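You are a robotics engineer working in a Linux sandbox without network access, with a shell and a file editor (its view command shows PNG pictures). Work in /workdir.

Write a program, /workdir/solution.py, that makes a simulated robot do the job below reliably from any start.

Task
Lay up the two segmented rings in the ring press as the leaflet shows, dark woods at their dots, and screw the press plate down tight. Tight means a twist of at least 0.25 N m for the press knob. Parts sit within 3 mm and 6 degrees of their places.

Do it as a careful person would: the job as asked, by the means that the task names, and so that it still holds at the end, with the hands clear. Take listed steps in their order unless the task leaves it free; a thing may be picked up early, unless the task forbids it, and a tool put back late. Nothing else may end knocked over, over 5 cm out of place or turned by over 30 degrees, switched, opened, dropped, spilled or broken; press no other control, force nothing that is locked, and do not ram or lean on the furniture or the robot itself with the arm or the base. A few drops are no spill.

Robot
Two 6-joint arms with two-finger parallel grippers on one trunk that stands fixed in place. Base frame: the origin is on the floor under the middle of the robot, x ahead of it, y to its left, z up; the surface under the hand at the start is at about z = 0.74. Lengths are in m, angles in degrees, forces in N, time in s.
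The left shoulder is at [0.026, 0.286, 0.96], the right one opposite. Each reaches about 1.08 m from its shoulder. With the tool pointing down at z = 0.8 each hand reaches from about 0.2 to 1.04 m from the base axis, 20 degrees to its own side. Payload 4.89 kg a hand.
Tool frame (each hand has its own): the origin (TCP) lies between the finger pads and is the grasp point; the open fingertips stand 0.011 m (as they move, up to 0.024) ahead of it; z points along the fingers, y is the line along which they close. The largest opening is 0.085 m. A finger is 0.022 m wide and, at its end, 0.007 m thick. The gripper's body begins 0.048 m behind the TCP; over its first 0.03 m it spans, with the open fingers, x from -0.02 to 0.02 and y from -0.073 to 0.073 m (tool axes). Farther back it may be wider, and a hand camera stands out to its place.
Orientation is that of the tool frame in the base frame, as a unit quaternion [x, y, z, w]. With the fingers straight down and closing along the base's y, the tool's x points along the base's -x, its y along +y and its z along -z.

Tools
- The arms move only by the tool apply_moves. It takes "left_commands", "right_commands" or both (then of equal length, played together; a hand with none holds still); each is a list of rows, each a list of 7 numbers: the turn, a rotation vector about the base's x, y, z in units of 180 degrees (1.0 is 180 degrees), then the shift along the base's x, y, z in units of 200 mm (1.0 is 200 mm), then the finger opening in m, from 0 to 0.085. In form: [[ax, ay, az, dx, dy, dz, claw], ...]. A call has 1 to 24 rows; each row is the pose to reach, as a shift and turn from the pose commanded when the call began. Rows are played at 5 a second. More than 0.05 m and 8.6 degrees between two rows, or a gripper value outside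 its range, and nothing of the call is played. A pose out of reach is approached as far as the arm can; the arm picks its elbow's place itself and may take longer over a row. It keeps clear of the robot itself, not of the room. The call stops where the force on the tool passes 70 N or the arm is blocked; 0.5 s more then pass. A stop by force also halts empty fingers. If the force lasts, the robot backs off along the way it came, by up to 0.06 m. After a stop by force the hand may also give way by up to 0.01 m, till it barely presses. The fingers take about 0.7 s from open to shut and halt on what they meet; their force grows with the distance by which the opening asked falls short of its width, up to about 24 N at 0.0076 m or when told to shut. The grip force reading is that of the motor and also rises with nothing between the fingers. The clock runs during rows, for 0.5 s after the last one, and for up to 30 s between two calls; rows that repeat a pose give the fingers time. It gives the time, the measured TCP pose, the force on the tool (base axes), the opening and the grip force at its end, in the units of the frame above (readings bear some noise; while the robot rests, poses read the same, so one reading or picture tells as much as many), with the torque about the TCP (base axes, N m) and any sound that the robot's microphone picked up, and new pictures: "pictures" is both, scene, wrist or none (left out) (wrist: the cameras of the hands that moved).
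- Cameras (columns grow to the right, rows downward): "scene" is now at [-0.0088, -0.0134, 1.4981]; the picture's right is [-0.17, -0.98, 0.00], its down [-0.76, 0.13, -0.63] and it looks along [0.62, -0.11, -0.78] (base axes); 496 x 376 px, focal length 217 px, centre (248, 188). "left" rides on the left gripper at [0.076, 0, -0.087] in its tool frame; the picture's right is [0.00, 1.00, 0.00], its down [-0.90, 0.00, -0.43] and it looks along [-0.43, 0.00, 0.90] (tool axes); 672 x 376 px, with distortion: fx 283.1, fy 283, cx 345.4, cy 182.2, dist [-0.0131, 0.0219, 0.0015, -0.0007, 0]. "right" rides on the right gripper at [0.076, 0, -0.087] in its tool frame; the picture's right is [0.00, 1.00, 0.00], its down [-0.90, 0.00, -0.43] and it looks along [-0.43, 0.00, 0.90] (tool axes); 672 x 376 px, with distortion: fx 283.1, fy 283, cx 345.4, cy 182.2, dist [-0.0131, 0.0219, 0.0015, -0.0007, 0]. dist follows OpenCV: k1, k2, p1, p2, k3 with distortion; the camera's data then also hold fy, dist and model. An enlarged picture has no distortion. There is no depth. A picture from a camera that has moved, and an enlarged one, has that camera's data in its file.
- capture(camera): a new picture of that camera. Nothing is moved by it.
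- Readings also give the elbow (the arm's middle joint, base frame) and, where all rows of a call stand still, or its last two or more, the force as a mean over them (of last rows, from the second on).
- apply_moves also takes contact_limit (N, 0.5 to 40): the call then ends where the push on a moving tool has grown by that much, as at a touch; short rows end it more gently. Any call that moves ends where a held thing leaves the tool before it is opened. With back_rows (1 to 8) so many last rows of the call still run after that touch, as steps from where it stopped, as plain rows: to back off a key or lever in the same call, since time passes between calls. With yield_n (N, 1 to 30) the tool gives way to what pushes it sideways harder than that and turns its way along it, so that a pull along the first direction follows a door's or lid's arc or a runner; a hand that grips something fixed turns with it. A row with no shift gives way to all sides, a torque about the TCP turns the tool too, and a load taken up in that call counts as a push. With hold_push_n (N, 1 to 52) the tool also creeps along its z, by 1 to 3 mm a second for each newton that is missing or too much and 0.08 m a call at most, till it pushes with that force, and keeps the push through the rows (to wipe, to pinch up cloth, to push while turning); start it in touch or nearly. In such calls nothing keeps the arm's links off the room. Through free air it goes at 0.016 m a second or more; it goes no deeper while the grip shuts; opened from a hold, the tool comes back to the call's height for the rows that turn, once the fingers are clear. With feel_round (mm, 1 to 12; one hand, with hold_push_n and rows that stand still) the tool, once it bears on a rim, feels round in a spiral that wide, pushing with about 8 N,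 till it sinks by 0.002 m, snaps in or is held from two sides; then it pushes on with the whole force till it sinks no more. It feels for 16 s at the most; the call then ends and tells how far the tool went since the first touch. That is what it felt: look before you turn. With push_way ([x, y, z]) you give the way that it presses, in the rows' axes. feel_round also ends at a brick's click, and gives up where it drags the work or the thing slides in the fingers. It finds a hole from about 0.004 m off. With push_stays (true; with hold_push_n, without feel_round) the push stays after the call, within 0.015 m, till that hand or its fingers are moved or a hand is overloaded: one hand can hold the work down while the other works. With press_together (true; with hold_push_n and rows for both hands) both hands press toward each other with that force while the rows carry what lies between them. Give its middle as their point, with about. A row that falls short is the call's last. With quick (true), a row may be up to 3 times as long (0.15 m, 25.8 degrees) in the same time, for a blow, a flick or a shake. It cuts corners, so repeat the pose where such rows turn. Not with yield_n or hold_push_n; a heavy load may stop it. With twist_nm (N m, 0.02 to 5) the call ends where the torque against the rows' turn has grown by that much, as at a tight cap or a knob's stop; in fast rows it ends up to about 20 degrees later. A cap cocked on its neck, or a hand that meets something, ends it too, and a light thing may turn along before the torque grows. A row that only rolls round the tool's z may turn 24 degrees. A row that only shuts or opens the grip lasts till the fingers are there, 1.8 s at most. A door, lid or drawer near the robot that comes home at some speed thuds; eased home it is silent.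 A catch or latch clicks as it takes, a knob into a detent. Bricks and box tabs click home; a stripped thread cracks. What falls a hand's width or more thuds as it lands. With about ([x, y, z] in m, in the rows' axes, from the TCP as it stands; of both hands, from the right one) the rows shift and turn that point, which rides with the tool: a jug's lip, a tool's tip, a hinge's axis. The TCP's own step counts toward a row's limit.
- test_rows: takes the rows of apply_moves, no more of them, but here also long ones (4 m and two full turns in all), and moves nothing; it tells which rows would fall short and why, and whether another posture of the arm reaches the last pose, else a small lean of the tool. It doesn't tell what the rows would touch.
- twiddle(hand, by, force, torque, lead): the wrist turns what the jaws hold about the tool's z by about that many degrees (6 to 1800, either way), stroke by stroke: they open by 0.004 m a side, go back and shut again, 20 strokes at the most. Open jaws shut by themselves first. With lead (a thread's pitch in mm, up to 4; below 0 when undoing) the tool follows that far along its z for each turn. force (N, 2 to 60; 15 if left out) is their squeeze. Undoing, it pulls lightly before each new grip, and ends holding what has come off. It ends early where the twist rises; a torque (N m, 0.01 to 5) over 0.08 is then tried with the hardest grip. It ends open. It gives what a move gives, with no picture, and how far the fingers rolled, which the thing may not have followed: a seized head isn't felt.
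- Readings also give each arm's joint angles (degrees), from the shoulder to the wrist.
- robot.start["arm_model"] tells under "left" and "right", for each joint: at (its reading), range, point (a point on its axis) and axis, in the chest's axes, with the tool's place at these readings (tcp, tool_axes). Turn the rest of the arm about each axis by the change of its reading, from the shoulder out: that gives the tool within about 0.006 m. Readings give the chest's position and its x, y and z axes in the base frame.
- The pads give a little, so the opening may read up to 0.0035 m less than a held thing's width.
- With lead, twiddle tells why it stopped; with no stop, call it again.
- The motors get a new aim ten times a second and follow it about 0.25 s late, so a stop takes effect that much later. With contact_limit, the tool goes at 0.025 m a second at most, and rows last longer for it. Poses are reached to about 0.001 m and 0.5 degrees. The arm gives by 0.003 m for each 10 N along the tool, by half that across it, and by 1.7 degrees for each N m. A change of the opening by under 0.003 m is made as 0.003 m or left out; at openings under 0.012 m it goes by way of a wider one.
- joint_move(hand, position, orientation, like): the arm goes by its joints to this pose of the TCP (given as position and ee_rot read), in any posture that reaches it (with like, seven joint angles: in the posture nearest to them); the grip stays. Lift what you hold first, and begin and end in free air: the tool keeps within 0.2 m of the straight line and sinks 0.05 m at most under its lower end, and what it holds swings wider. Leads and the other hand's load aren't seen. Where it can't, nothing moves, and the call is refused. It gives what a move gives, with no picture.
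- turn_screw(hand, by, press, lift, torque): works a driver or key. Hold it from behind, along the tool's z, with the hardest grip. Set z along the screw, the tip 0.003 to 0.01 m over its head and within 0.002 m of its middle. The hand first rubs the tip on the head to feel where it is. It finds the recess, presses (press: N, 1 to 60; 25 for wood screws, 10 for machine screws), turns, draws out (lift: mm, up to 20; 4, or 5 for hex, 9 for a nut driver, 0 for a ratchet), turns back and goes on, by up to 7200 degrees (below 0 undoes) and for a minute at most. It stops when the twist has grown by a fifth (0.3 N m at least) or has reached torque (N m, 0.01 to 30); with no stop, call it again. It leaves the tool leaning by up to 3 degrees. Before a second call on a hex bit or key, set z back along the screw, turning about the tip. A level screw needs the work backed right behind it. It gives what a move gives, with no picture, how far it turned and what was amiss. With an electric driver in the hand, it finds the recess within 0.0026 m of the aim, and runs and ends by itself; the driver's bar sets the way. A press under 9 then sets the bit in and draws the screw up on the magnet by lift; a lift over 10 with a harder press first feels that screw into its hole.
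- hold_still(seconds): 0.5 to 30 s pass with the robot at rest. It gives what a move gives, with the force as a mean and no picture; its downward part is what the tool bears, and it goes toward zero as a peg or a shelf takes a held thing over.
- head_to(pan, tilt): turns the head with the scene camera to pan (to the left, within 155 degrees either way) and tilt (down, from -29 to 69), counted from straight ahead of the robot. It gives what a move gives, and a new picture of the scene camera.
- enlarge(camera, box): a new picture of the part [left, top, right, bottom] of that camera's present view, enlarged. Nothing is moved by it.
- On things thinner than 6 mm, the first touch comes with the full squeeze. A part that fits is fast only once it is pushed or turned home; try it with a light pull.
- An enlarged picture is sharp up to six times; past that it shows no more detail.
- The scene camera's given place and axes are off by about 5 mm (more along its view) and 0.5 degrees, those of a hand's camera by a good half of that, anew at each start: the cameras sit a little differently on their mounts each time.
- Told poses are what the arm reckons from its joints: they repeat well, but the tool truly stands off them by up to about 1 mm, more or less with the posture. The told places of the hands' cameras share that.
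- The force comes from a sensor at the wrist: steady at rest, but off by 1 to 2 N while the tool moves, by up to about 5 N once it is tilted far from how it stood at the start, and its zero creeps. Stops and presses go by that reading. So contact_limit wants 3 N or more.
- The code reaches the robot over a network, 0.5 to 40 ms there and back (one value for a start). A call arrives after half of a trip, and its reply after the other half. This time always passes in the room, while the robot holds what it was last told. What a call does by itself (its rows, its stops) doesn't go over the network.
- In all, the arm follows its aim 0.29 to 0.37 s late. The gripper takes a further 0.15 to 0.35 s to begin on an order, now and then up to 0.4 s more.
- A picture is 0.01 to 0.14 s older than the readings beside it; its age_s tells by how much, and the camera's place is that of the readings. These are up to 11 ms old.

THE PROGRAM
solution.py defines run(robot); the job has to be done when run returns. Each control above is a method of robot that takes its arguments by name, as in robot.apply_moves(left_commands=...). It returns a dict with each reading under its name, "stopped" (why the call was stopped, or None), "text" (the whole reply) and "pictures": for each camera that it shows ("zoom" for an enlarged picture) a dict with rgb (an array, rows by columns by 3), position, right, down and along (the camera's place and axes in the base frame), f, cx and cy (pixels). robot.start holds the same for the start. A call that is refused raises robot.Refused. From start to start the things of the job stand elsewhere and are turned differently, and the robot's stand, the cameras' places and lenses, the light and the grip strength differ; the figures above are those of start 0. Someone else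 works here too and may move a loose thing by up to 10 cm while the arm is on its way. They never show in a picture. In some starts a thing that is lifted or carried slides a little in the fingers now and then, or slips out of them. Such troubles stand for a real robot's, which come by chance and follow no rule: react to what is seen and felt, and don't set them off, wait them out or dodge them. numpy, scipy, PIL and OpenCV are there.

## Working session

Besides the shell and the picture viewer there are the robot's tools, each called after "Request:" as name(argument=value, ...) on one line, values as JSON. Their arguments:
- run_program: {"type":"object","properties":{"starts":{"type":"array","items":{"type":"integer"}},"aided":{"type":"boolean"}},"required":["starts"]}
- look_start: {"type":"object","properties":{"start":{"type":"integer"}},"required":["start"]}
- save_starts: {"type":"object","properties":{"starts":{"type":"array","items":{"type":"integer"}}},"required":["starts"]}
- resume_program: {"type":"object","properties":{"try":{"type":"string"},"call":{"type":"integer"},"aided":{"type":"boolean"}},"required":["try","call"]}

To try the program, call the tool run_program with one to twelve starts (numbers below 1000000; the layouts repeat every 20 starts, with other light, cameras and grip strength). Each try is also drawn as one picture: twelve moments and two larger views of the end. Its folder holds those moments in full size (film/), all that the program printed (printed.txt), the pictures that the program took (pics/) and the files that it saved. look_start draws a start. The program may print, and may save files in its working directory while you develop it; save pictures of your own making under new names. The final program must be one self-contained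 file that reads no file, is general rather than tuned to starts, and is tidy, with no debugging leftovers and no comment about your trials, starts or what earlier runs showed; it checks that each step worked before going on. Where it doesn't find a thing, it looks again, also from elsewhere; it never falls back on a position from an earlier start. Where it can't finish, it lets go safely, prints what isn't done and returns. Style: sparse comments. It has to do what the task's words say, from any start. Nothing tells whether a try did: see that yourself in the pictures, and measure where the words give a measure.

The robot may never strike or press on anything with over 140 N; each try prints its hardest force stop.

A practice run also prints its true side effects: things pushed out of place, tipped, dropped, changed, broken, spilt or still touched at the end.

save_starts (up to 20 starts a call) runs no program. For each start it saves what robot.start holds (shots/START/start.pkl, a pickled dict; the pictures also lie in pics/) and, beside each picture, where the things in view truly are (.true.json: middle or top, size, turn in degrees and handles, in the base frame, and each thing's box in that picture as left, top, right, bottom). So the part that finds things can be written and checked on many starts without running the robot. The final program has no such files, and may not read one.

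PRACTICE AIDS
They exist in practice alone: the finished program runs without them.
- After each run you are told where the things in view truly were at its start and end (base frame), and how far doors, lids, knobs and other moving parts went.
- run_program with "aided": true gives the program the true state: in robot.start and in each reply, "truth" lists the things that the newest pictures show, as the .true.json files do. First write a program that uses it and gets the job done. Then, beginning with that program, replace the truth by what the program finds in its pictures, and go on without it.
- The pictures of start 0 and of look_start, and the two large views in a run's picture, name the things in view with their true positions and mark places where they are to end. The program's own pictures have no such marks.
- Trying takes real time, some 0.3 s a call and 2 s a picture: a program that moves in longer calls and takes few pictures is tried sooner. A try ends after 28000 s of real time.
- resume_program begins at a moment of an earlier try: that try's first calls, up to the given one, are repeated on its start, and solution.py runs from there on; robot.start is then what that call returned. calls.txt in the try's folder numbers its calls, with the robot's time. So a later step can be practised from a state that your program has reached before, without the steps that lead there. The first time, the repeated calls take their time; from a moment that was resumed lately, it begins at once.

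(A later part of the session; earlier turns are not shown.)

View /tmp/rings_042.png

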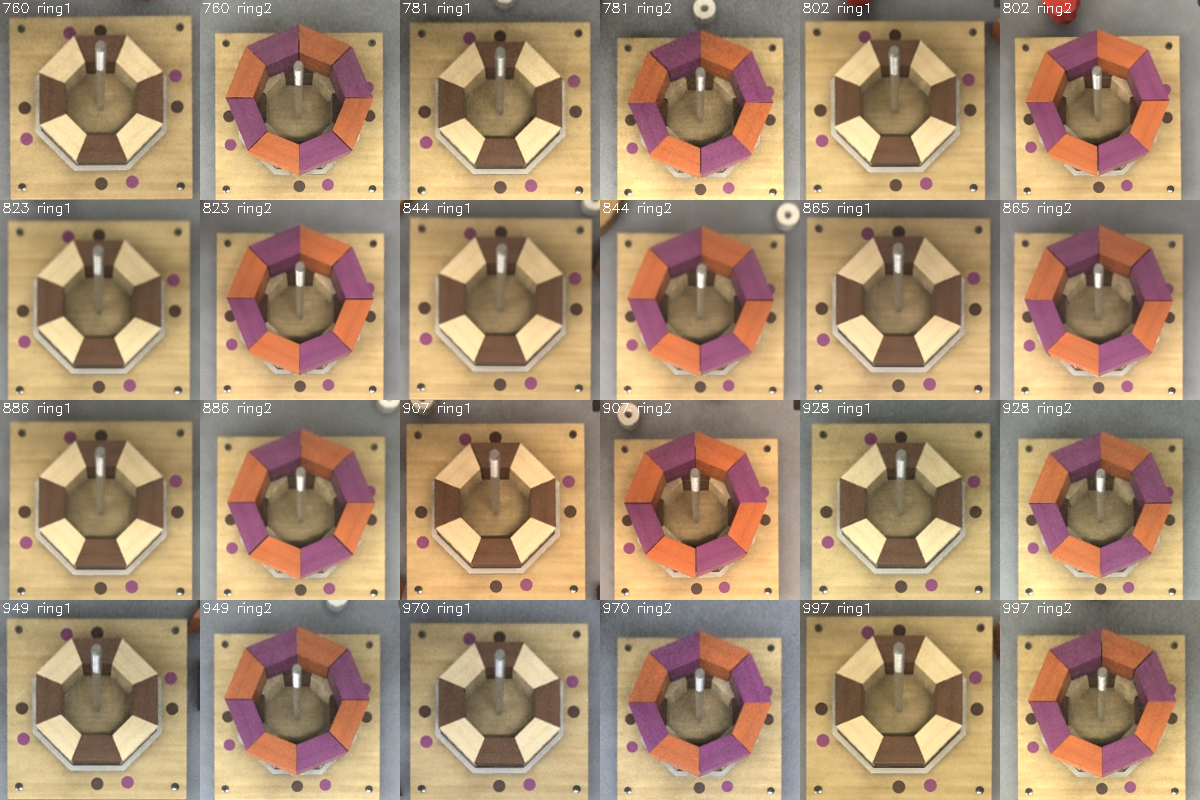

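Request:
run_program(starts=[1011,1032,1053,1074,1095,1116,1138,1159,2417,3308,45123,678909])

```text
start 1011: the program ran to its end; ended at 751 s after 360 calls; force stops 0; side effects: none; picture: runs/043_start1011/film.png
truly, at the start (base frame, m): walnut segment middle [0.5, -0.141, 0.75], turned -112.0 degrees; walnut segment middle [0.657, -0.324, 0.75], turned 94.0 degrees; walnut segment middle [0.478, 0.178, 0.75], turned 112.0 degrees; walnut segment middle [0.432, -0.229, 0.75], turned -153.0 degrees; maple segment middle [0.418, 0.087, 0.75], turned 60.0 degrees; maple segment middle [0.565, 0.152, 0.75], turned 85.0 degrees; maple segment middle [0.363, -0.263, 0.75], turned -17.0 degrees; maple segment middle [0.452, 0.266, 0.75], turned 43.0 degrees; purpleheart segment middle [0.628, 0.094, 0.75], turned -177.0 degrees; purpleheart segment middle [0.609, -0.216, 0.75], turned -7.0 degrees; purpleheart segment middle [0.436, -0.127, 0.75], turned 164.0 degrees; purpleheart segment middle [0.784, -0.32, 0.75], turned -32.0 degrees; cherry segment middle [0.531, 0.095, 0.75], turned 85.0 degrees; cherry segment middle [0.716, -0.239, 0.75], turned 128.0 degrees; cherry segment middle [0.802, 0.02, 0.75], turned -148.0 degrees; cherry segment middle [0.661, 0.215, 0.75], turned -32.0 degrees
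truly, at the end (base frame, m): walnut segment middle [0.571, -0.055, 0.768], turned -180.0 degrees; walnut segment middle [0.62, -0.103, 0.768], turned -90.0 degrees; maple segment middle [0.586, -0.089, 0.768], turned -135.0 degrees; purpleheart segment middle [0.569, -0.077, 0.788], turned -157.0 degrees; purpleheart segment middle [0.599, -0.004, 0.788], turned 113.0 degrees; purpleheart segment middle [0.642, -0.107, 0.788], turned -68.0 degrees; cherry segment middle [0.598, -0.107, 0.788], turned -112.0 degrees; cherry segment middle [0.642, -0.004, 0.788], turned 68.0 degrees; cherry segment middle [0.568, -0.035, 0.788], turned 157.0 degrees; press plate middle [0.62, -0.055, 0.813], turned -109.0 degrees; nylon washer middle [0.619, -0.055, 0.832], turned -174.0 degrees; press knob middle [0.62, -0.055, 0.849], turned 19.0 degrees; walnut spacer middle [0.535, 0.425, 0.786], turned -90.0 degrees; walnut spacer middle [0.535, 0.475, 0.786], turned -90.0 degrees; walnut spacer middle [0.535, 0.375, 0.786], turned -90.0 degrees; walnut spacer middle [0.535, 0.325, 0.786], turned -90.0 degrees
Done: both rings are laid up and the press plate is screwed down tight.

start 1032: the program ran to its end; ended at 686 s after 340 calls; force stops 0; side effects: none; picture: runs/043_start1032/film.png
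truly, at the start (base frame, m): walnut segment middle [0.491, 0.065, 0.75], turned -69.0 degrees; walnut segment middle [0.642, -0.099, 0.75], turned 89.0 degrees; walnut segment middle [0.641, 0.361, 0.75], turned -33.0 degrees; walnut segment middle [0.677, -0.175, 0.75], turned -67.0 degrees; maple segment middle [0.557, 0.111, 0.75], turned 168.0 degrees; maple segment middle [0.712, 0.354, 0.75], turned -157.0 degrees; maple segment middle [0.537, -0.161, 0.75], turned -36.0 degrees; maple segment middle [0.572, 0.221, 0.75], turned -59.0 degrees; purpleheart segment middle [0.729, 0.255, 0.75], turned -171.0 degrees; purpleheart segment middle [0.711, -0.104, 0.75], turned 1.0 degrees; purpleheart segment middle [0.58, 0.01, 0.75], turned -172.0 degrees; purpleheart segment middle [0.818, -0.156, 0.75], turned 22.0 degrees; cherry segment middle [0.636, 0.246, 0.75], turned -167.0 degrees; cherry segment middle [0.775, -0.078, 0.75], turned 18.0 degrees; cherry segment middle [0.788, 0.257, 0.75], turned -172.0 degrees; cherry segment middle [0.78, 0.34, 0.75], turned -1.0 degrees
truly, at the end (base frame, m): walnut segment middle [0.72, 0.046, 0.768], turned -90.0 degrees; walnut segment middle [0.671, 0.095, 0.768], turned -180.0 degrees; maple segment middle [0.685, 0.06, 0.768], turned -135.0 degrees; purpleheart segment middle [0.699, 0.146, 0.788], turned 112.0 degrees; purpleheart segment middle [0.741, 0.044, 0.788], turned -67.0 degrees; purpleheart segment middle [0.669, 0.073, 0.788], turned -157.0 degrees; cherry segment middle [0.699, 0.044, 0.788], turned -112.0 degrees; cherry segment middle [0.669, 0.115, 0.788], turned 157.0 degrees; press plate middle [0.721, 0.095, 0.813], turned -113.0 degrees; nylon washer middle [0.72, 0.095, 0.832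], turned -119.0 degrees; press knob middle [0.72, 0.095, 0.849], turned 95.0 degrees; walnut spacer middle [0.635, 0.475, 0.786], turned -90.0 degrees; walnut spacer middle [0.635, 0.525, 0.786], turned -90.0 degrees; walnut spacer middle [0.635, 0.575, 0.786], turned -90.0 degrees; walnut spacer middle [0.635, 0.625, 0.786], turned -90.0 degrees; peg board middle [0.635, 0.55, 0.754], turned -90.0 degrees
Done: both rings are laid up and the press plate is screwed down tight.

start 1053: the program ran to its end; ended at 695 s after 345 calls; force stops 0; side effects: none; picture: runs/043_start1053/film.png
truly, at the start (base frame, m): walnut segment middle [0.434, 0.009, 0.75], turned -100.0 degrees; walnut segment middle [0.711, -0.128, 0.75], turned 166.0 degrees; walnut segment middle [0.681, 0.239, 0.75], turned 1.0 degrees; walnut segment middle [0.457, -0.097, 0.75], turned -173.0 degrees; maple segment middle [0.419, 0.138, 0.75], turned 76.0 degrees; maple segment middle [0.487, 0.242, 0.75], turned -111.0 degrees; maple segment middle [0.51, -0.231, 0.75], turned 163.0 degrees; maple segment middle [0.495, 0.317, 0.75], turned 51.0 degrees; purpleheart segment middle [0.607, 0.196, 0.75], turned 177.0 degrees; purpleheart segment middle [0.614, -0.11, 0.75], turned 5.0 degrees; purpleheart segment middle [0.538, -0.116, 0.75], turned 131.0 degrees; purpleheart segment middle [0.695, -0.215, 0.75], turned -177.0 degrees; cherry segment middle [0.553, 0.194, 0.75], turned -179.0 degrees; cherry segment middle [0.815, -0.092, 0.75], turned -73.0 degrees; cherry segment middle [0.635, 0.27, 0.75], turned 178.0 degrees; cherry segment middle [0.608, 0.36, 0.75], turned -168.0 degrees
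truly, at the end (base frame, m): walnut segment middle [0.57, 0.044, 0.768], turned 180.0 degrees; walnut segment middle [0.62, -0.004, 0.768], turned -90.0 degrees; maple segment middle [0.585, 0.01, 0.768], turned -135.0 degrees; purpleheart segment middle [0.569, 0.023, 0.788], turned -157.0 degrees; purpleheart segment middle [0.642, -0.006, 0.788], turned -68.0 degrees; cherry segment middle [0.599, -0.007, 0.788], turned -112.0 degrees; cherry segment middle [0.569, 0.066, 0.788], turned 158.0 degrees; cherry segment middle [0.671, 0.024, 0.788], turned -22.0 degrees; press plate middle [0.62, 0.044, 0.813], turned -97.0 degrees; nylon washer middle [0.62, 0.045, 0.832], turned 138.0 degrees; press knob middle [0.62, 0.045, 0.849], turned -22.0 degrees; walnut spacer middle [0.535, 0.475, 0.786], turned -90.0 degrees; walnut spacer middle [0.535, 0.425, 0.786], turned -90.0 degrees; walnut spacer middle [0.535, 0.525, 0.786], turned -90.0 degrees; walnut spacer middle [0.535, 0.575, 0.786], turned -90.0 degrees; peg board middle [0.535, 0.5, 0.754], turned -90.0 degrees
Trying again: a purpleheart is not where it was
Done: both rings are laid up and the press plate is screwed down tight.

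start 1074: the program ran to its end; ended at 699 s after 338 calls; force stops 0; side effects: none; picture: runs/043_start1074/film.png
truly, at the start (base frame, m): walnut segment middle [0.431, -0.201, 0.75], turned 58.0 degrees; walnut segment middle [0.631, -0.199, 0.75], turned 178.0 degrees; walnut segment middle [0.539, 0.233, 0.75], turned -126.0 degrees; walnut segment middle [0.678, -0.339, 0.75], turned -173.0 degrees; maple segment middle [0.515, 0.063, 0.75], turned 172.0 degrees; maple segment middle [0.64, 0.225, 0.75], turned -81.0 degrees; maple segment middle [0.498, -0.269, 0.75], turned -119.0 degrees; maple segment middle [0.404, 0.07, 0.75], turned -120.0 degrees; purpleheart segment middle [0.649, 0.108, 0.75], turned 30.0 degrees; purpleheart segment middle [0.683, -0.231, 0.75], turned -8.0 degrees; purpleheart segment middle [0.497, -0.09, 0.75], turned 153.0 degrees; purpleheart segment middle [0.771, -0.326, 0.75], turned 127.0 degrees; cherry segment middle [0.529, 0.15, 0.75], turned 101.0 degrees; cherry segment middle [0.829, -0.077, 0.75], turned -69.0 degrees; cherry segment middle [0.846, 0.028, 0.75], turned 177.0 degrees; cherry segment middle [0.714, 0.186, 0.75], turned 21.0 degrees
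truly, at the end (base frame, m): walnut segment middle [0.67, -0.105, 0.768], turned -90.0 degrees; walnut segment middle [0.621, -0.055, 0.768], turned 180.0 degrees; maple segment middle [0.635, -0.09, 0.768], turned -135.0 degrees; purpleheart segment middle [0.691, -0.106, 0.788], turned -68.0 degrees; purpleheart segment middle [0.619, -0.076, 0.788], turned -157.0 degrees; purpleheart segment middle [0.648, -0.004, 0.788], turned 112.0 degrees; cherry segment middle [0.648, -0.107, 0.788], turned -112.0 degrees; cherry segment middle [0.619, -0.034, 0.788], turned 158.0 degrees; cherry segment middle [0.691, -0.004, 0.788], turned 67.0 degrees; press plate middle [0.671, -0.055, 0.813], turned -129.0 degrees; nylon washer middle [0.669, -0.055, 0.832], turned -58.0 degrees; press knob middle [0.67, -0.055, 0.849], turned -31.0 degrees; walnut spacer middle [0.585, 0.425, 0.786], turned -90.0 degrees; walnut spacer middle [0.585, 0.475, 0.786], turned -90.0 degrees; walnut spacer middle [0.585, 0.375, 0.786], turned -90.0 degrees; walnut spacer middle [0.585, 0.325, 0.786], turned -90.0 degrees
Done: both rings are laid up and the press plate is screwed down tight.

start 1095: the program ran to its end; ended at 757 s after 355 calls; force stops 0; side effects: none; picture: runs/043_start1095/film.png
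truly, at the start (base frame, m): walnut segment middle [0.554, -0.073, 0.75], turned -28.0 degrees; walnut segment middle [0.81, -0.328, 0.75], turned 156.0 degrees; walnut segment middle [0.653, 0.241, 0.75], turned 144.0 degrees; walnut segment middle [0.751, -0.306, 0.75], turned -161.0 degrees; maple segment middle [0.581, 0.073, 0.75], turned -14.0 degrees; maple segment middle [0.766, 0.288, 0.75], turned 123.0 degrees; maple segment middle [0.537, -0.288, 0.75], turned 112.0 degrees; maple segment middle [0.59, 0.246, 0.75], turned 22.0 degrees; purpleheart segment middle [0.692, 0.176, 0.75], turned 71.0 degrees; purpleheart segment middle [0.746, -0.212, 0.75], turned 13.0 degrees; purpleheart segment middle [0.612, -0.224, 0.75], turned 49.0 degrees; purpleheart segment middle [0.883, -0.259, 0.75], turned 149.0 degrees; cherry segment middle [0.727, 0.093, 0.75], turned -179.0 degrees; cherry segment middle [0.914, -0.076, 0.75], turned -35.0 degrees; cherry segment middle [0.78, 0.094, 0.75], turned 179.0 degrees; cherry segment middle [0.948, 0.282, 0.75], turned 7.0 degrees
truly, at the end (base frame, m): walnut segment middle [0.72, -0.105, 0.768], turned -90.0 degrees; walnut segment middle [0.671, -0.056, 0.768], turned 180.0 degrees; maple segment middle [0.686, -0.09, 0.768], turned -135.0 degrees; purpleheart segment middle [0.741, -0.107, 0.788], turned -68.0 degrees; purpleheart segment middle [0.698, -0.005, 0.788], turned 113.0 degrees; purpleheart segment middle [0.669, -0.077, 0.788], turned -158.0 degrees; cherry segment middle [0.699, -0.107, 0.788], turned -112.0 degrees; cherry segment middle [0.669, -0.035, 0.788], turned 157.0 degrees; press plate middle [0.72, -0.056, 0.813], turned -114.0 degrees; nylon washer middle [0.721, -0.055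, 0.832], turned -79.0 degrees; press knob middle [0.72, -0.055, 0.849], turned 142.0 degrees; walnut spacer middle [0.635, 0.425, 0.786], turned -90.0 degrees; walnut spacer middle [0.635, 0.475, 0.786], turned -90.0 degrees; walnut spacer middle [0.635, 0.375, 0.786], turned -90.0 degrees; walnut spacer middle [0.635, 0.325, 0.786], turned -90.0 degrees; peg board middle [0.635, 0.4, 0.754], turned -90.0 degrees
Done: both rings are laid up and the press plate is screwed down tight.

start 1116: the program ran to its end; ended at 703 s after 343 calls; force stops 0; side effects: none; picture: runs/043_start1116/film.png
truly, at the start (base frame, m): walnut segment middle [0.47, 0.035, 0.75], turned 65.0 degrees; walnut segment middle [0.725, -0.241, 0.75], turned 29.0 degrees; walnut segment middle [0.549, 0.202, 0.75], turned -13.0 degrees; walnut segment middle [0.628, -0.182, 0.75], turned -175.0 degrees; maple segment middle [0.532, 0.07, 0.75], turned -11.0 degrees; maple segment middle [0.707, 0.363, 0.75], turned -101.0 degrees; maple segment middle [0.533, -0.218, 0.75], turned -24.0 degrees; maple segment middle [0.503, 0.288, 0.75], turned 28.0 degrees; purpleheart segment middle [0.716, 0.225, 0.75], turned 155.0 degrees; purpleheart segment middle [0.728, -0.167, 0.75], turned -15.0 degrees; purpleheart segment middle [0.652, -0.11, 0.75], turned -179.0 degrees; purpleheart segment middle [0.825, -0.217, 0.75], turned 116.0 degrees; cherry segment middle [0.629, 0.213, 0.75], turned 179.0 degrees; cherry segment middle [0.867, -0.084, 0.75], turned -19.0 degrees; cherry segment middle [0.777, 0.205, 0.75], turned -177.0 degrees; cherry segment middle [0.769, 0.311, 0.75], turned 4.0 degrees
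truly, at the end (base frame, m): walnut segment middle [0.72, -0.004, 0.768], turned -90.0 degrees; walnut segment middle [0.671, 0.044, 0.768], turned -180.0 degrees; maple segment middle [0.685, 0.01, 0.768], turned -135.0 degrees; purpleheart segment middle [0.699, 0.096, 0.788], turned 113.0 degrees; purpleheart segment middle [0.741, -0.007, 0.788], turned -68.0 degrees; purpleheart segment middle [0.669, 0.024, 0.788], turned -158.0 degrees; cherry segment middle [0.699, -0.006, 0.788], turned -112.0 degrees; cherry segment middle [0.669, 0.066, 0.788], turned 157.0 degrees; press plate middle [0.72, 0.045, 0.813], turned -99.0 degrees; nylon washer middle [0.719, 0.044, 0.832], turned -117.0 degrees; press knob middle [0.72, 0.045, 0.849], turned 149.0 degrees; walnut spacer middle [0.635, 0.425, 0.786], turned -90.0 degrees; walnut spacer middle [0.635, 0.475, 0.786], turned -90.0 degrees; walnut spacer middle [0.635, 0.525, 0.786], turned -90.0 degrees; walnut spacer middle [0.635, 0.575, 0.786], turned -90.0 degrees; peg board middle [0.635, 0.5, 0.754], turned -90.0 degrees
Done: both rings are laid up and the press plate is screwed down tight.

start 1138: the program ran to its end; ended at 771 s after 395 calls; force stops 0; side effects: none; picture: runs/043_start1138/film.png
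truly, at the start (base frame, m): walnut segment middle [0.449, -0.127, 0.75], turned 179.0 degrees; walnut segment middle [0.69, -0.3, 0.75], turned -168.0 degrees; walnut segment middle [0.422, 0.144, 0.75], turned 85.0 degrees; walnut segment middle [0.437, -0.231, 0.75], turned 179.0 degrees; maple segment middle [0.39, 0.071, 0.75], turned 115.0 degrees; maple segment middle [0.604, 0.183, 0.75], turned 67.0 degrees; maple segment middle [0.497, -0.279, 0.75], turned -91.0 degrees; maple segment middle [0.423, 0.277, 0.75], turned 11.0 degrees; purpleheart segment middle [0.489, 0.078, 0.75], turned -165.0 degrees; purpleheart segment middle [0.62, -0.211, 0.75], turned -13.0 degrees; purpleheart segment middle [0.542, -0.214, 0.75], turned 164.0 degrees; purpleheart segment middle [0.77, -0.192, 0.75], turned -75.0 degrees; cherry segment middle [0.563, 0.104, 0.75], turned 55.0 degrees; cherry segment middle [0.685, -0.238, 0.75], turned 99.0 degrees; cherry segment middle [0.686, 0.111, 0.75], turned 170.0 degrees; cherry segment middle [0.748, 0.271, 0.75], turned 88.0 degrees
truly, at the end (base frame, m): walnut segment middle [0.571, -0.055, 0.768], turned 180.0 degrees; walnut segment middle [0.62, -0.104, 0.768], turned -90.0 degrees; maple segment middle [0.585, -0.09, 0.768], turned -135.0 degrees; purpleheart segment middle [0.599, -0.004, 0.788], turned 113.0 degrees; purpleheart segment middle [0.64, -0.107, 0.788], turned -67.0 degrees; purpleheart segment middle [0.569, -0.077, 0.788], turned -158.0 degrees; cherry segment middle [0.598, -0.106, 0.788], turned -113.0 degrees; cherry segment middle [0.641, -0.003, 0.788], turned 67.0 degrees; cherry segment middle [0.568, -0.034, 0.788], turned 157.0 degrees; press plate middle [0.62, -0.056, 0.813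], turned -121.0 degrees; nylon washer middle [0.621, -0.055, 0.832], turned -49.0 degrees; press knob middle [0.62, -0.055, 0.849], turned 86.0 degrees; walnut spacer middle [0.535, 0.475, 0.786], turned -90.0 degrees; walnut spacer middle [0.535, 0.425, 0.786], turned -90.0 degrees; walnut spacer middle [0.535, 0.375, 0.786], turned -90.0 degrees; walnut spacer middle [0.535, 0.325, 0.786], turned -90.0 degrees
Trying again: a maple slipped out
Trying again: a cherry slipped out
Done: both rings are laid up and the press plate is screwed down tight.

start 1159: the program ran to its end; ended at 725 s after 364 calls; force stops 0; side effects: none; picture: runs/043_start1159/film.png
truly, at the start (base frame, m): walnut segment middle [0.595, -0.267, 0.75], turned -148.0 degrees; walnut segment middle [0.729, -0.346, 0.75], turned -9.0 degrees; walnut segment middle [0.638, 0.176, 0.75], turned 143.0 degrees; walnut segment middle [0.614, -0.36, 0.75], turned -37.0 degrees; maple segment middle [0.494, -0.004, 0.75], turned -124.0 degrees; maple segment middle [0.693, 0.161, 0.75], turned 179.0 degrees; maple segment middle [0.545, -0.362, 0.75], turned -16.0 degrees; maple segment middle [0.418, 0.054, 0.75], turned -77.0 degrees; purpleheart segment middle [0.667, 0.056, 0.75], turned -87.0 degrees; purpleheart segment middle [0.666, -0.26, 0.75], turned -8.0 degrees; purpleheart segment middle [0.504, -0.184, 0.75], turned -164.0 degrees; purpleheart segment middle [0.798, -0.402, 0.75], turned -97.0 degrees; cherry segment middle [0.589, 0.085, 0.75], turned -170.0 degrees; cherry segment middle [0.756, -0.262, 0.75], turned 68.0 degrees; cherry segment middle [0.859, -0.019, 0.75], turned -160.0 degrees; cherry segment middle [0.822, 0.221, 0.75], turned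 -115.0 degrees
truly, at the end (base frame, m): walnut segment middle [0.621, -0.105, 0.768], turned 180.0 degrees; walnut segment middle [0.67, -0.154, 0.768], turned -90.0 degrees; maple segment middle [0.635, -0.14, 0.768], turned -135.0 degrees; purpleheart segment middle [0.648, -0.054, 0.788], turned 112.0 degrees; purpleheart segment middle [0.619, -0.126, 0.788], turned -157.0 degrees; purpleheart segment middle [0.691, -0.156, 0.788], turned -68.0 degrees; cherry segment middle [0.619, -0.084, 0.788], turned 158.0 degrees; cherry segment middle [0.691, -0.054, 0.788], turned 68.0 degrees; cherry segment middle [0.649, -0.157, 0.788], turned -113.0 degrees; press plate middle [0.67, -0.106, 0.813], turned -108.0 degrees; nylon washer middle [0.67, -0.106, 0.832], turned 144.0 degrees; press knob middle [0.67, -0.105, 0.849], turned -160.0 degrees; walnut spacer middle [0.585, 0.425, 0.786], turned -90.0 degrees; walnut spacer middle [0.585, 0.375, 0.786], turned -90.0 degrees; walnut spacer middle [0.585, 0.325, 0.786], turned -90.0 degrees; balance weight middle [0.55, 0.5, 0.75], turned 180.0 degrees
Trying again: a cherry is not where it was
Done: both rings are laid up and the press plate is screwed down tight.

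start 2417: the program ran to its end; ended at 694 s after 354 calls; force stops 0; side effects: none; picture: runs/043_start2417/film.png
truly, at the start (base frame, m): walnut segment middle [0.447, -0.056, 0.75], turned -175.0 degrees; walnut segment middle [0.632, -0.232, 0.75], turned 2.0 degrees; walnut segment middle [0.645, 0.262, 0.75], turned 78.0 degrees; walnut segment middle [0.573, -0.222, 0.75], turned -168.0 degrees; maple segment middle [0.509, 0.2, 0.75], turned 3.0 degrees; maple segment middle [0.625, 0.331, 0.75], turned 177.0 degrees; maple segment middle [0.494, -0.269, 0.75], turned -131.0 degrees; maple segment middle [0.454, 0.372, 0.75], turned -177.0 degrees; purpleheart segment middle [0.618, 0.179, 0.75], turned -33.0 degrees; purpleheart segment middle [0.65, -0.158, 0.75], turned -3.0 degrees; purpleheart segment middle [0.512, -0.174, 0.75], turned -20.0 degrees; purpleheart segment middle [0.711, -0.292, 0.75], turned -10.0 degrees; cherry segment middle [0.488, 0.074, 0.75], turned 174.0 degrees; cherry segment middle [0.696, -0.136, 0.75], turned -6.0 degrees; cherry segment middle [0.786, 0.08, 0.75], turned 154.0 degrees; cherry segment middle [0.736, 0.33, 0.75], turned 33.0 degrees
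truly, at the end (base frame, m): walnut segment middle [0.62, -0.055, 0.768], turned -90.0 degrees; walnut segment middle [0.571, -0.005, 0.768], turned -179.0 degrees; maple segment middle [0.585, -0.04, 0.768], turned -135.0 degrees; purpleheart segment middle [0.569, -0.027, 0.788], turned -158.0 degrees; purpleheart segment middle [0.641, -0.056, 0.788], turned -68.0 degrees; cherry segment middle [0.671, -0.026, 0.788], turned -22.0 degrees; cherry segment middle [0.599, -0.057, 0.788], turned -113.0 degrees; cherry segment middle [0.568, 0.015, 0.788], turned 157.0 degrees; press plate middle [0.62, -0.005, 0.813], turned -103.0 degrees; nylon washer middle [0.62, -0.006, 0.832], turned 26.0 degrees; press knob middle [0.62, -0.005, 0.849], turned -20.0 degrees; walnut spacer middle [0.535, 0.475, 0.786], turned -90.0 degrees; walnut spacer middle [0.535, 0.425, 0.786], turned -90.0 degrees; walnut spacer middle [0.535, 0.525, 0.786], turned -90.0 degrees; walnut spacer middle [0.535, 0.375, 0.786], turned -90.0 degrees; peg board middle [0.535, 0.45, 0.754], turned -90.0 degrees
Trying again: a maple is not where it was
Done: both rings are laid up and the press plate is screwed down tight.

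start 3308: the program ran to its end; ended at 811 s after 396 calls; force stops 0; side effects: none; picture: runs/043_start3308/film.png
truly, at the start (base frame, m): walnut segment middle [0.607, -0.151, 0.75], turned 25.0 degrees; walnut segment middle [0.69, -0.135, 0.75], turned -147.0 degrees; walnut segment middle [0.618, 0.237, 0.75], turned -174.0 degrees; walnut segment middle [0.698, -0.229, 0.75], turned -163.0 degrees; maple segment middle [0.61, 0.167, 0.75], turned 67.0 degrees; maple segment middle [0.752, 0.315, 0.75], turned 63.0 degrees; maple segment middle [0.602, -0.232, 0.75], turned -32.0 degrees; maple segment middle [0.607, 0.374, 0.75], turned 134.0 degrees; purpleheart segment middle [0.767, 0.241, 0.75], turned -169.0 degrees; purpleheart segment middle [0.757, -0.138, 0.75], turned 2.0 degrees; purpleheart segment middle [0.606, -0.021, 0.75], turned -158.0 degrees; purpleheart segment middle [0.894, -0.214, 0.75], turned 108.0 degrees; cherry segment middle [0.714, 0.202, 0.75], turned -179.0 degrees; cherry segment middle [0.888, -0.1, 0.75], turned -28.0 degrees; cherry segment middle [0.831, 0.272, 0.75], turned -162.0 degrees; cherry segment middle [0.87, 0.361, 0.75], turned 57.0 degrees
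truly, at the end (base frame, m): walnut segment middle [0.721, 0.045, 0.768], turned -180.0 degrees; walnut segment middle [0.77, -0.004, 0.768], turned -90.0 degrees; maple segment middle [0.735, 0.01, 0.768], turned -135.0 degrees; purpleheart segment middle [0.791, -0.006, 0.788], turned -67.0 degrees; purpleheart segment middle [0.719, 0.024, 0.788], turned -157.0 degrees; cherry segment middle [0.719, 0.065, 0.788], turned 158.0 degrees; cherry segment middle [0.749, -0.006, 0.788], turned -112.0 degrees; cherry segment middle [0.822, 0.024, 0.788], turned -23.0 degrees; press plate middle [0.77, 0.045, 0.813], turned -106.0 degrees; nylon washer middle [0.77, 0.045, 0.832], turned -32.0 degrees; press knob middle [0.77, 0.045, 0.849], turned -139.0 degrees; walnut spacer middle [0.685, 0.475, 0.786], turned -90.0 degrees; walnut spacer middle [0.685, 0.425, 0.786], turned -90.0 degrees; walnut spacer middle [0.685, 0.525, 0.786], turned -90.0 degrees; walnut spacer middle [0.685, 0.575, 0.786], turned -90.0 degrees; peg board middle [0.685, 0.5, 0.754], turned -90.0 degrees
Trying again: a maple is not where it was
Trying again: a knob lies otherwise than it seemed
Done: both rings are laid up and the press plate is screwed down tight.

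start 45123: the program ran to its end; ended at 747 s after 363 calls; force stops 0; side effects: none; picture: runs/043_start45123/film.png
truly, at the start (base frame, m): walnut segment middle [0.59, -0.079, 0.75], turned 16.0 degrees; walnut segment middle [0.755, -0.324, 0.75], turned -104.0 degrees; walnut segment middle [0.616, 0.237, 0.75], turned -83.0 degrees; walnut segment middle [0.604, -0.217, 0.75], turned 14.0 degrees; maple segment middle [0.609, 0.043, 0.75], turned -78.0 degrees; maple segment middle [0.753, 0.246, 0.75], turned -172.0 degrees; maple segment middle [0.564, -0.288, 0.75], turned -52.0 degrees; maple segment middle [0.614, 0.124, 0.75], turned 177.0 degrees; purpleheart segment middle [0.762, 0.114, 0.75], turned -174.0 degrees; purpleheart segment middle [0.761, -0.213, 0.75], turned -1.0 degrees; purpleheart segment middle [0.673, -0.211, 0.75], turned 122.0 degrees; purpleheart segment middle [0.837, -0.294, 0.75], turned -164.0 degrees; cherry segment middle [0.68, 0.16, 0.75], turned -128.0 degrees; cherry segment middle [0.844, -0.209, 0.75], turned -27.0 degrees; cherry segment middle [0.926, -0.001, 0.75], turned -176.0 degrees; cherry segment middle [0.808, 0.239, 0.75], turned 169.0 degrees
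truly, at the end (base frame, m): walnut segment middle [0.721, -0.055, 0.768], turned 180.0 degrees; walnut segment middle [0.77, -0.104, 0.768], turned -90.0 degrees; maple segment middle [0.736, -0.089, 0.768], turned -135.0 degrees; purpleheart segment middle [0.791, -0.106, 0.788], turned -68.0 degrees; purpleheart segment middle [0.719, -0.076, 0.788], turned -157.0 degrees; cherry segment middle [0.748, -0.106, 0.788], turned -112.0 degrees; cherry segment middle [0.719, -0.034, 0.788], turned 157.0 degrees; cherry segment middle [0.821, -0.076, 0.788], turned -23.0 degrees; press plate middle [0.77, -0.055, 0.813], turned -104.0 degrees; nylon washer middle [0.77, -0.055, 0.832], turned 10.0 degrees; press knob middle [0.77, -0.055, 0.849], turned -81.0 degrees; walnut spacer middle [0.685, 0.475, 0.786], turned -90.0 degrees; walnut spacer middle [0.685, 0.425, 0.786], turned -90.0 degrees; walnut spacer middle [0.685, 0.375, 0.786], turned -90.0 degrees; walnut spacer middle [0.685, 0.325, 0.786], turned -90.0 degrees; peg board middle [0.685, 0.4, 0.754], turned -90.0 degrees
Done: both rings are laid up and the press plate is screwed down tight.

start 678909: the program ran to its end; ended at 686 s after 339 calls; force stops 0; side effects: none; picture: runs/043_start678909/film.png
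truly, at the start (base frame, m): walnut segment middle [0.506, -0.095, 0.75], turned -80.0 degrees; walnut segment middle [0.787, -0.321, 0.75], turned -178.0 degrees; walnut segment middle [0.6, 0.143, 0.75], turned 72.0 degrees; walnut segment middle [0.54, -0.291, 0.75], turned -118.0 degrees; maple segment middle [0.536, 0.0, 0.75], turned 166.0 degrees; maple segment middle [0.731, 0.128, 0.75], turned -162.0 degrees; maple segment middle [0.502, -0.224, 0.75], turned 52.0 degrees; maple segment middle [0.438, 0.052, 0.75], turned -33.0 degrees; purpleheart segment middle [0.719, 0.053, 0.75], turned -146.0 degrees; purpleheart segment middle [0.753, -0.237, 0.75], turned 90.0 degrees; purpleheart segment middle [0.635, -0.267, 0.75], turned -105.0 degrees; purpleheart segment middle [0.856, -0.321, 0.75], turned -14.0 degrees; cherry segment middle [0.631, 0.089, 0.75], turned -87.0 degrees; cherry segment middle [0.836, -0.237, 0.75], turned 56.0 degrees; cherry segment middle [0.794, 0.056, 0.75], turned 175.0 degrees; cherry segment middle [0.74, 0.189, 0.75], turned 100.0 degrees
truly, at the end (base frame, m): walnut segment middle [0.671, -0.106, 0.768], turned 180.0 degrees; walnut segment middle [0.72, -0.154, 0.768], turned -90.0 degrees; maple segment middle [0.685, -0.14, 0.768], turned -135.0 degrees; purpleheart segment middle [0.699, -0.054, 0.788], turned 113.0 degrees; purpleheart segment middle [0.669, -0.127, 0.788], turned -158.0 degrees; purpleheart segment middle [0.741, -0.156, 0.788], turned -68.0 degrees; cherry segment middle [0.669, -0.084, 0.788], turned 158.0 degrees; cherry segment middle [0.699, -0.156, 0.788], turned -112.0 degrees; cherry segment middle [0.741, -0.054, 0.788], turned 67.0 degrees; press plate middle [0.72, -0.105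, 0.813], turned -105.0 degrees; nylon washer middle [0.72, -0.105, 0.832], turned 23.0 degrees; press knob middle [0.72, -0.105, 0.849], turned -42.0 degrees; walnut spacer middle [0.635, 0.425, 0.786], turned -90.0 degrees; walnut spacer middle [0.635, 0.375, 0.786], turned -90.0 degrees; balance weight middle [0.6, 0.5, 0.75], turned -180.0 degrees; walnut spacer middle [0.635, 0.325, 0.786], turned -90.0 degrees
Done: both rings are laid up and the press plate is screwed down tight.
```

```bash
cd /workdir; python dev/rings_view.py 043 '{"1011":[0.62,-0.055],"1032":[0.72,0.095],"1053":[0.62,0.045],"1074":[0.67,-0.055],"1095":[0.72,-0.055],"1116":[0.72,0.045],"1138":[0.62,-0.055],"1159":[0.67,-0.105],"2417":[0.62,-0.005],"3308":[0.77,0.045],"45123":[0.77,-0.055],"678909":[0.72,-0.105]}'
cat runs/042_*/printed.txt runs/043_*/printed.txt | sort | uniq -c | sort -rn; grep -l slipped runs/04[23]_*/printed.txt; cmp solution.py runs/043_start1011/solution.py && cmp solution.py runs/042_start760/solution.py && echo same; grep -n "#" solution.py
```

```text
     24 Done: both rings are laid up and the press plate is screwed down tight.
      2 Trying again: a walnut is not where it was
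      2 Trying again: a purpleheart is not where it was
      2 Trying again: a maple is not where it was
      2 Trying again: a cherry slipped out
      2 Trying again: a cherry is not where it was
      1 Trying again: a washer slipped out
      1 Trying again: a washer lies otherwise than it seemed
      1 Trying again: a walnut slipped out
      1 Trying again: a maple slipped out
      1 Trying again: a maple has less room than it seemed
      1 Trying again: a knob lies otherwise than it seemed
runs/042_start928/printed.txt
runs/042_start949/printed.txt
runs/042_start970/printed.txt
runs/043_start1138/printed.txt
same
18:# Sizes of the press and the parts, in m.
31:# wood: (ring, angle of its first place from a brown dot, radius of a segment's middle)
92:# ---------------------------------------------------------------- hands
280:        # The commanded pose is not reported, so its estimate is drawn gently to the readings.
295:# ---------------------------------------------------------------- pictures
448:# ---------------------------------------------------------------- the press
525:# ---------------------------------------------------------------- the parts
527:# Tones of lit, shaded and glossy faces, counted from the table's.
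814:        # Half of the seekers start on a face. Each one keeps the best of its tries, and the poorer ones drop out.
844:# ---------------------------------------------------------------- the bench
1098:# ---------------------------------------------------------------- planning
1340:# ---------------------------------------------------------------- the job
1404:    # Getting about
1451:    # Looking
1594:    # Taking
1698:            # The pads centre a round part more truly than the camera sees it.
1702:    # Putting down
```

View /tmp/rings_043.png

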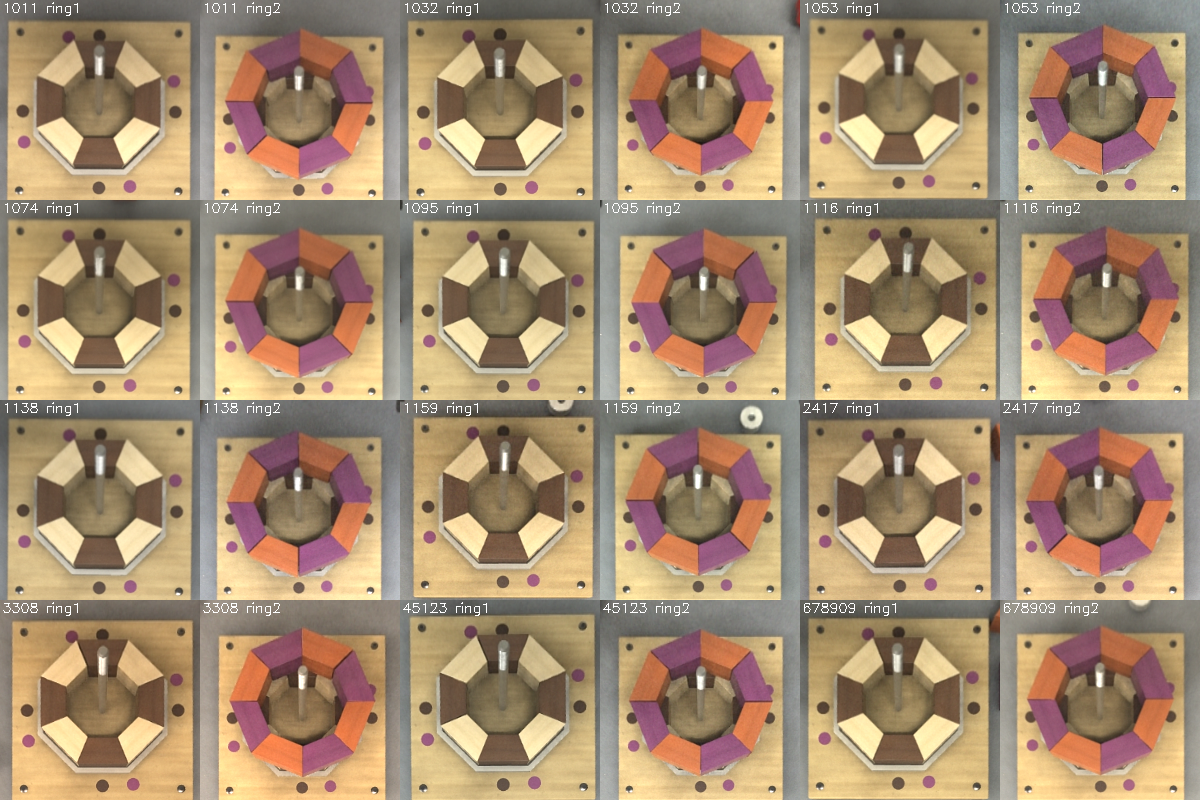

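View /workdir/runs/043_start1138/film.png

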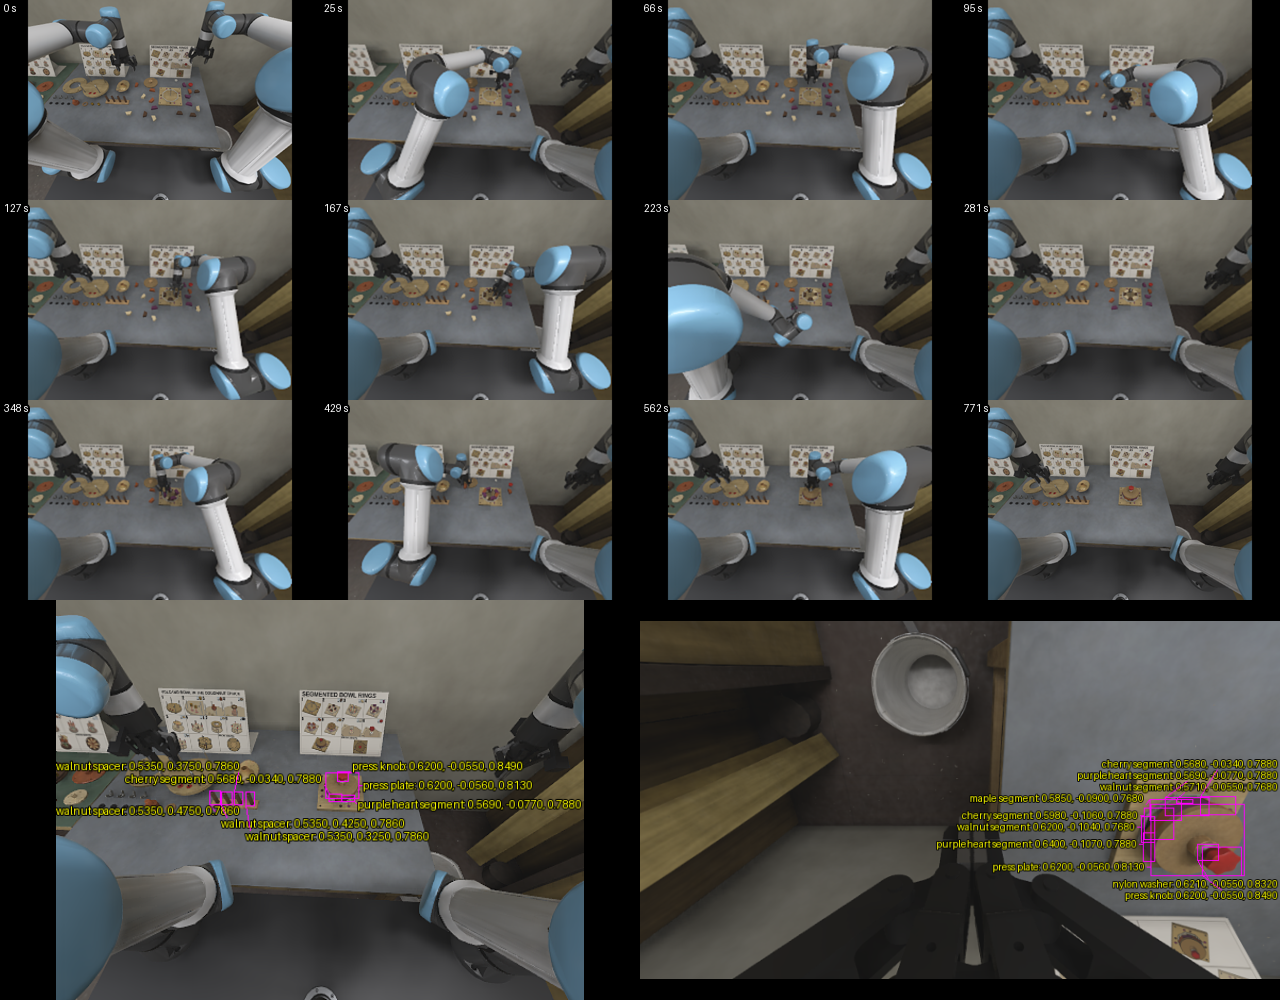

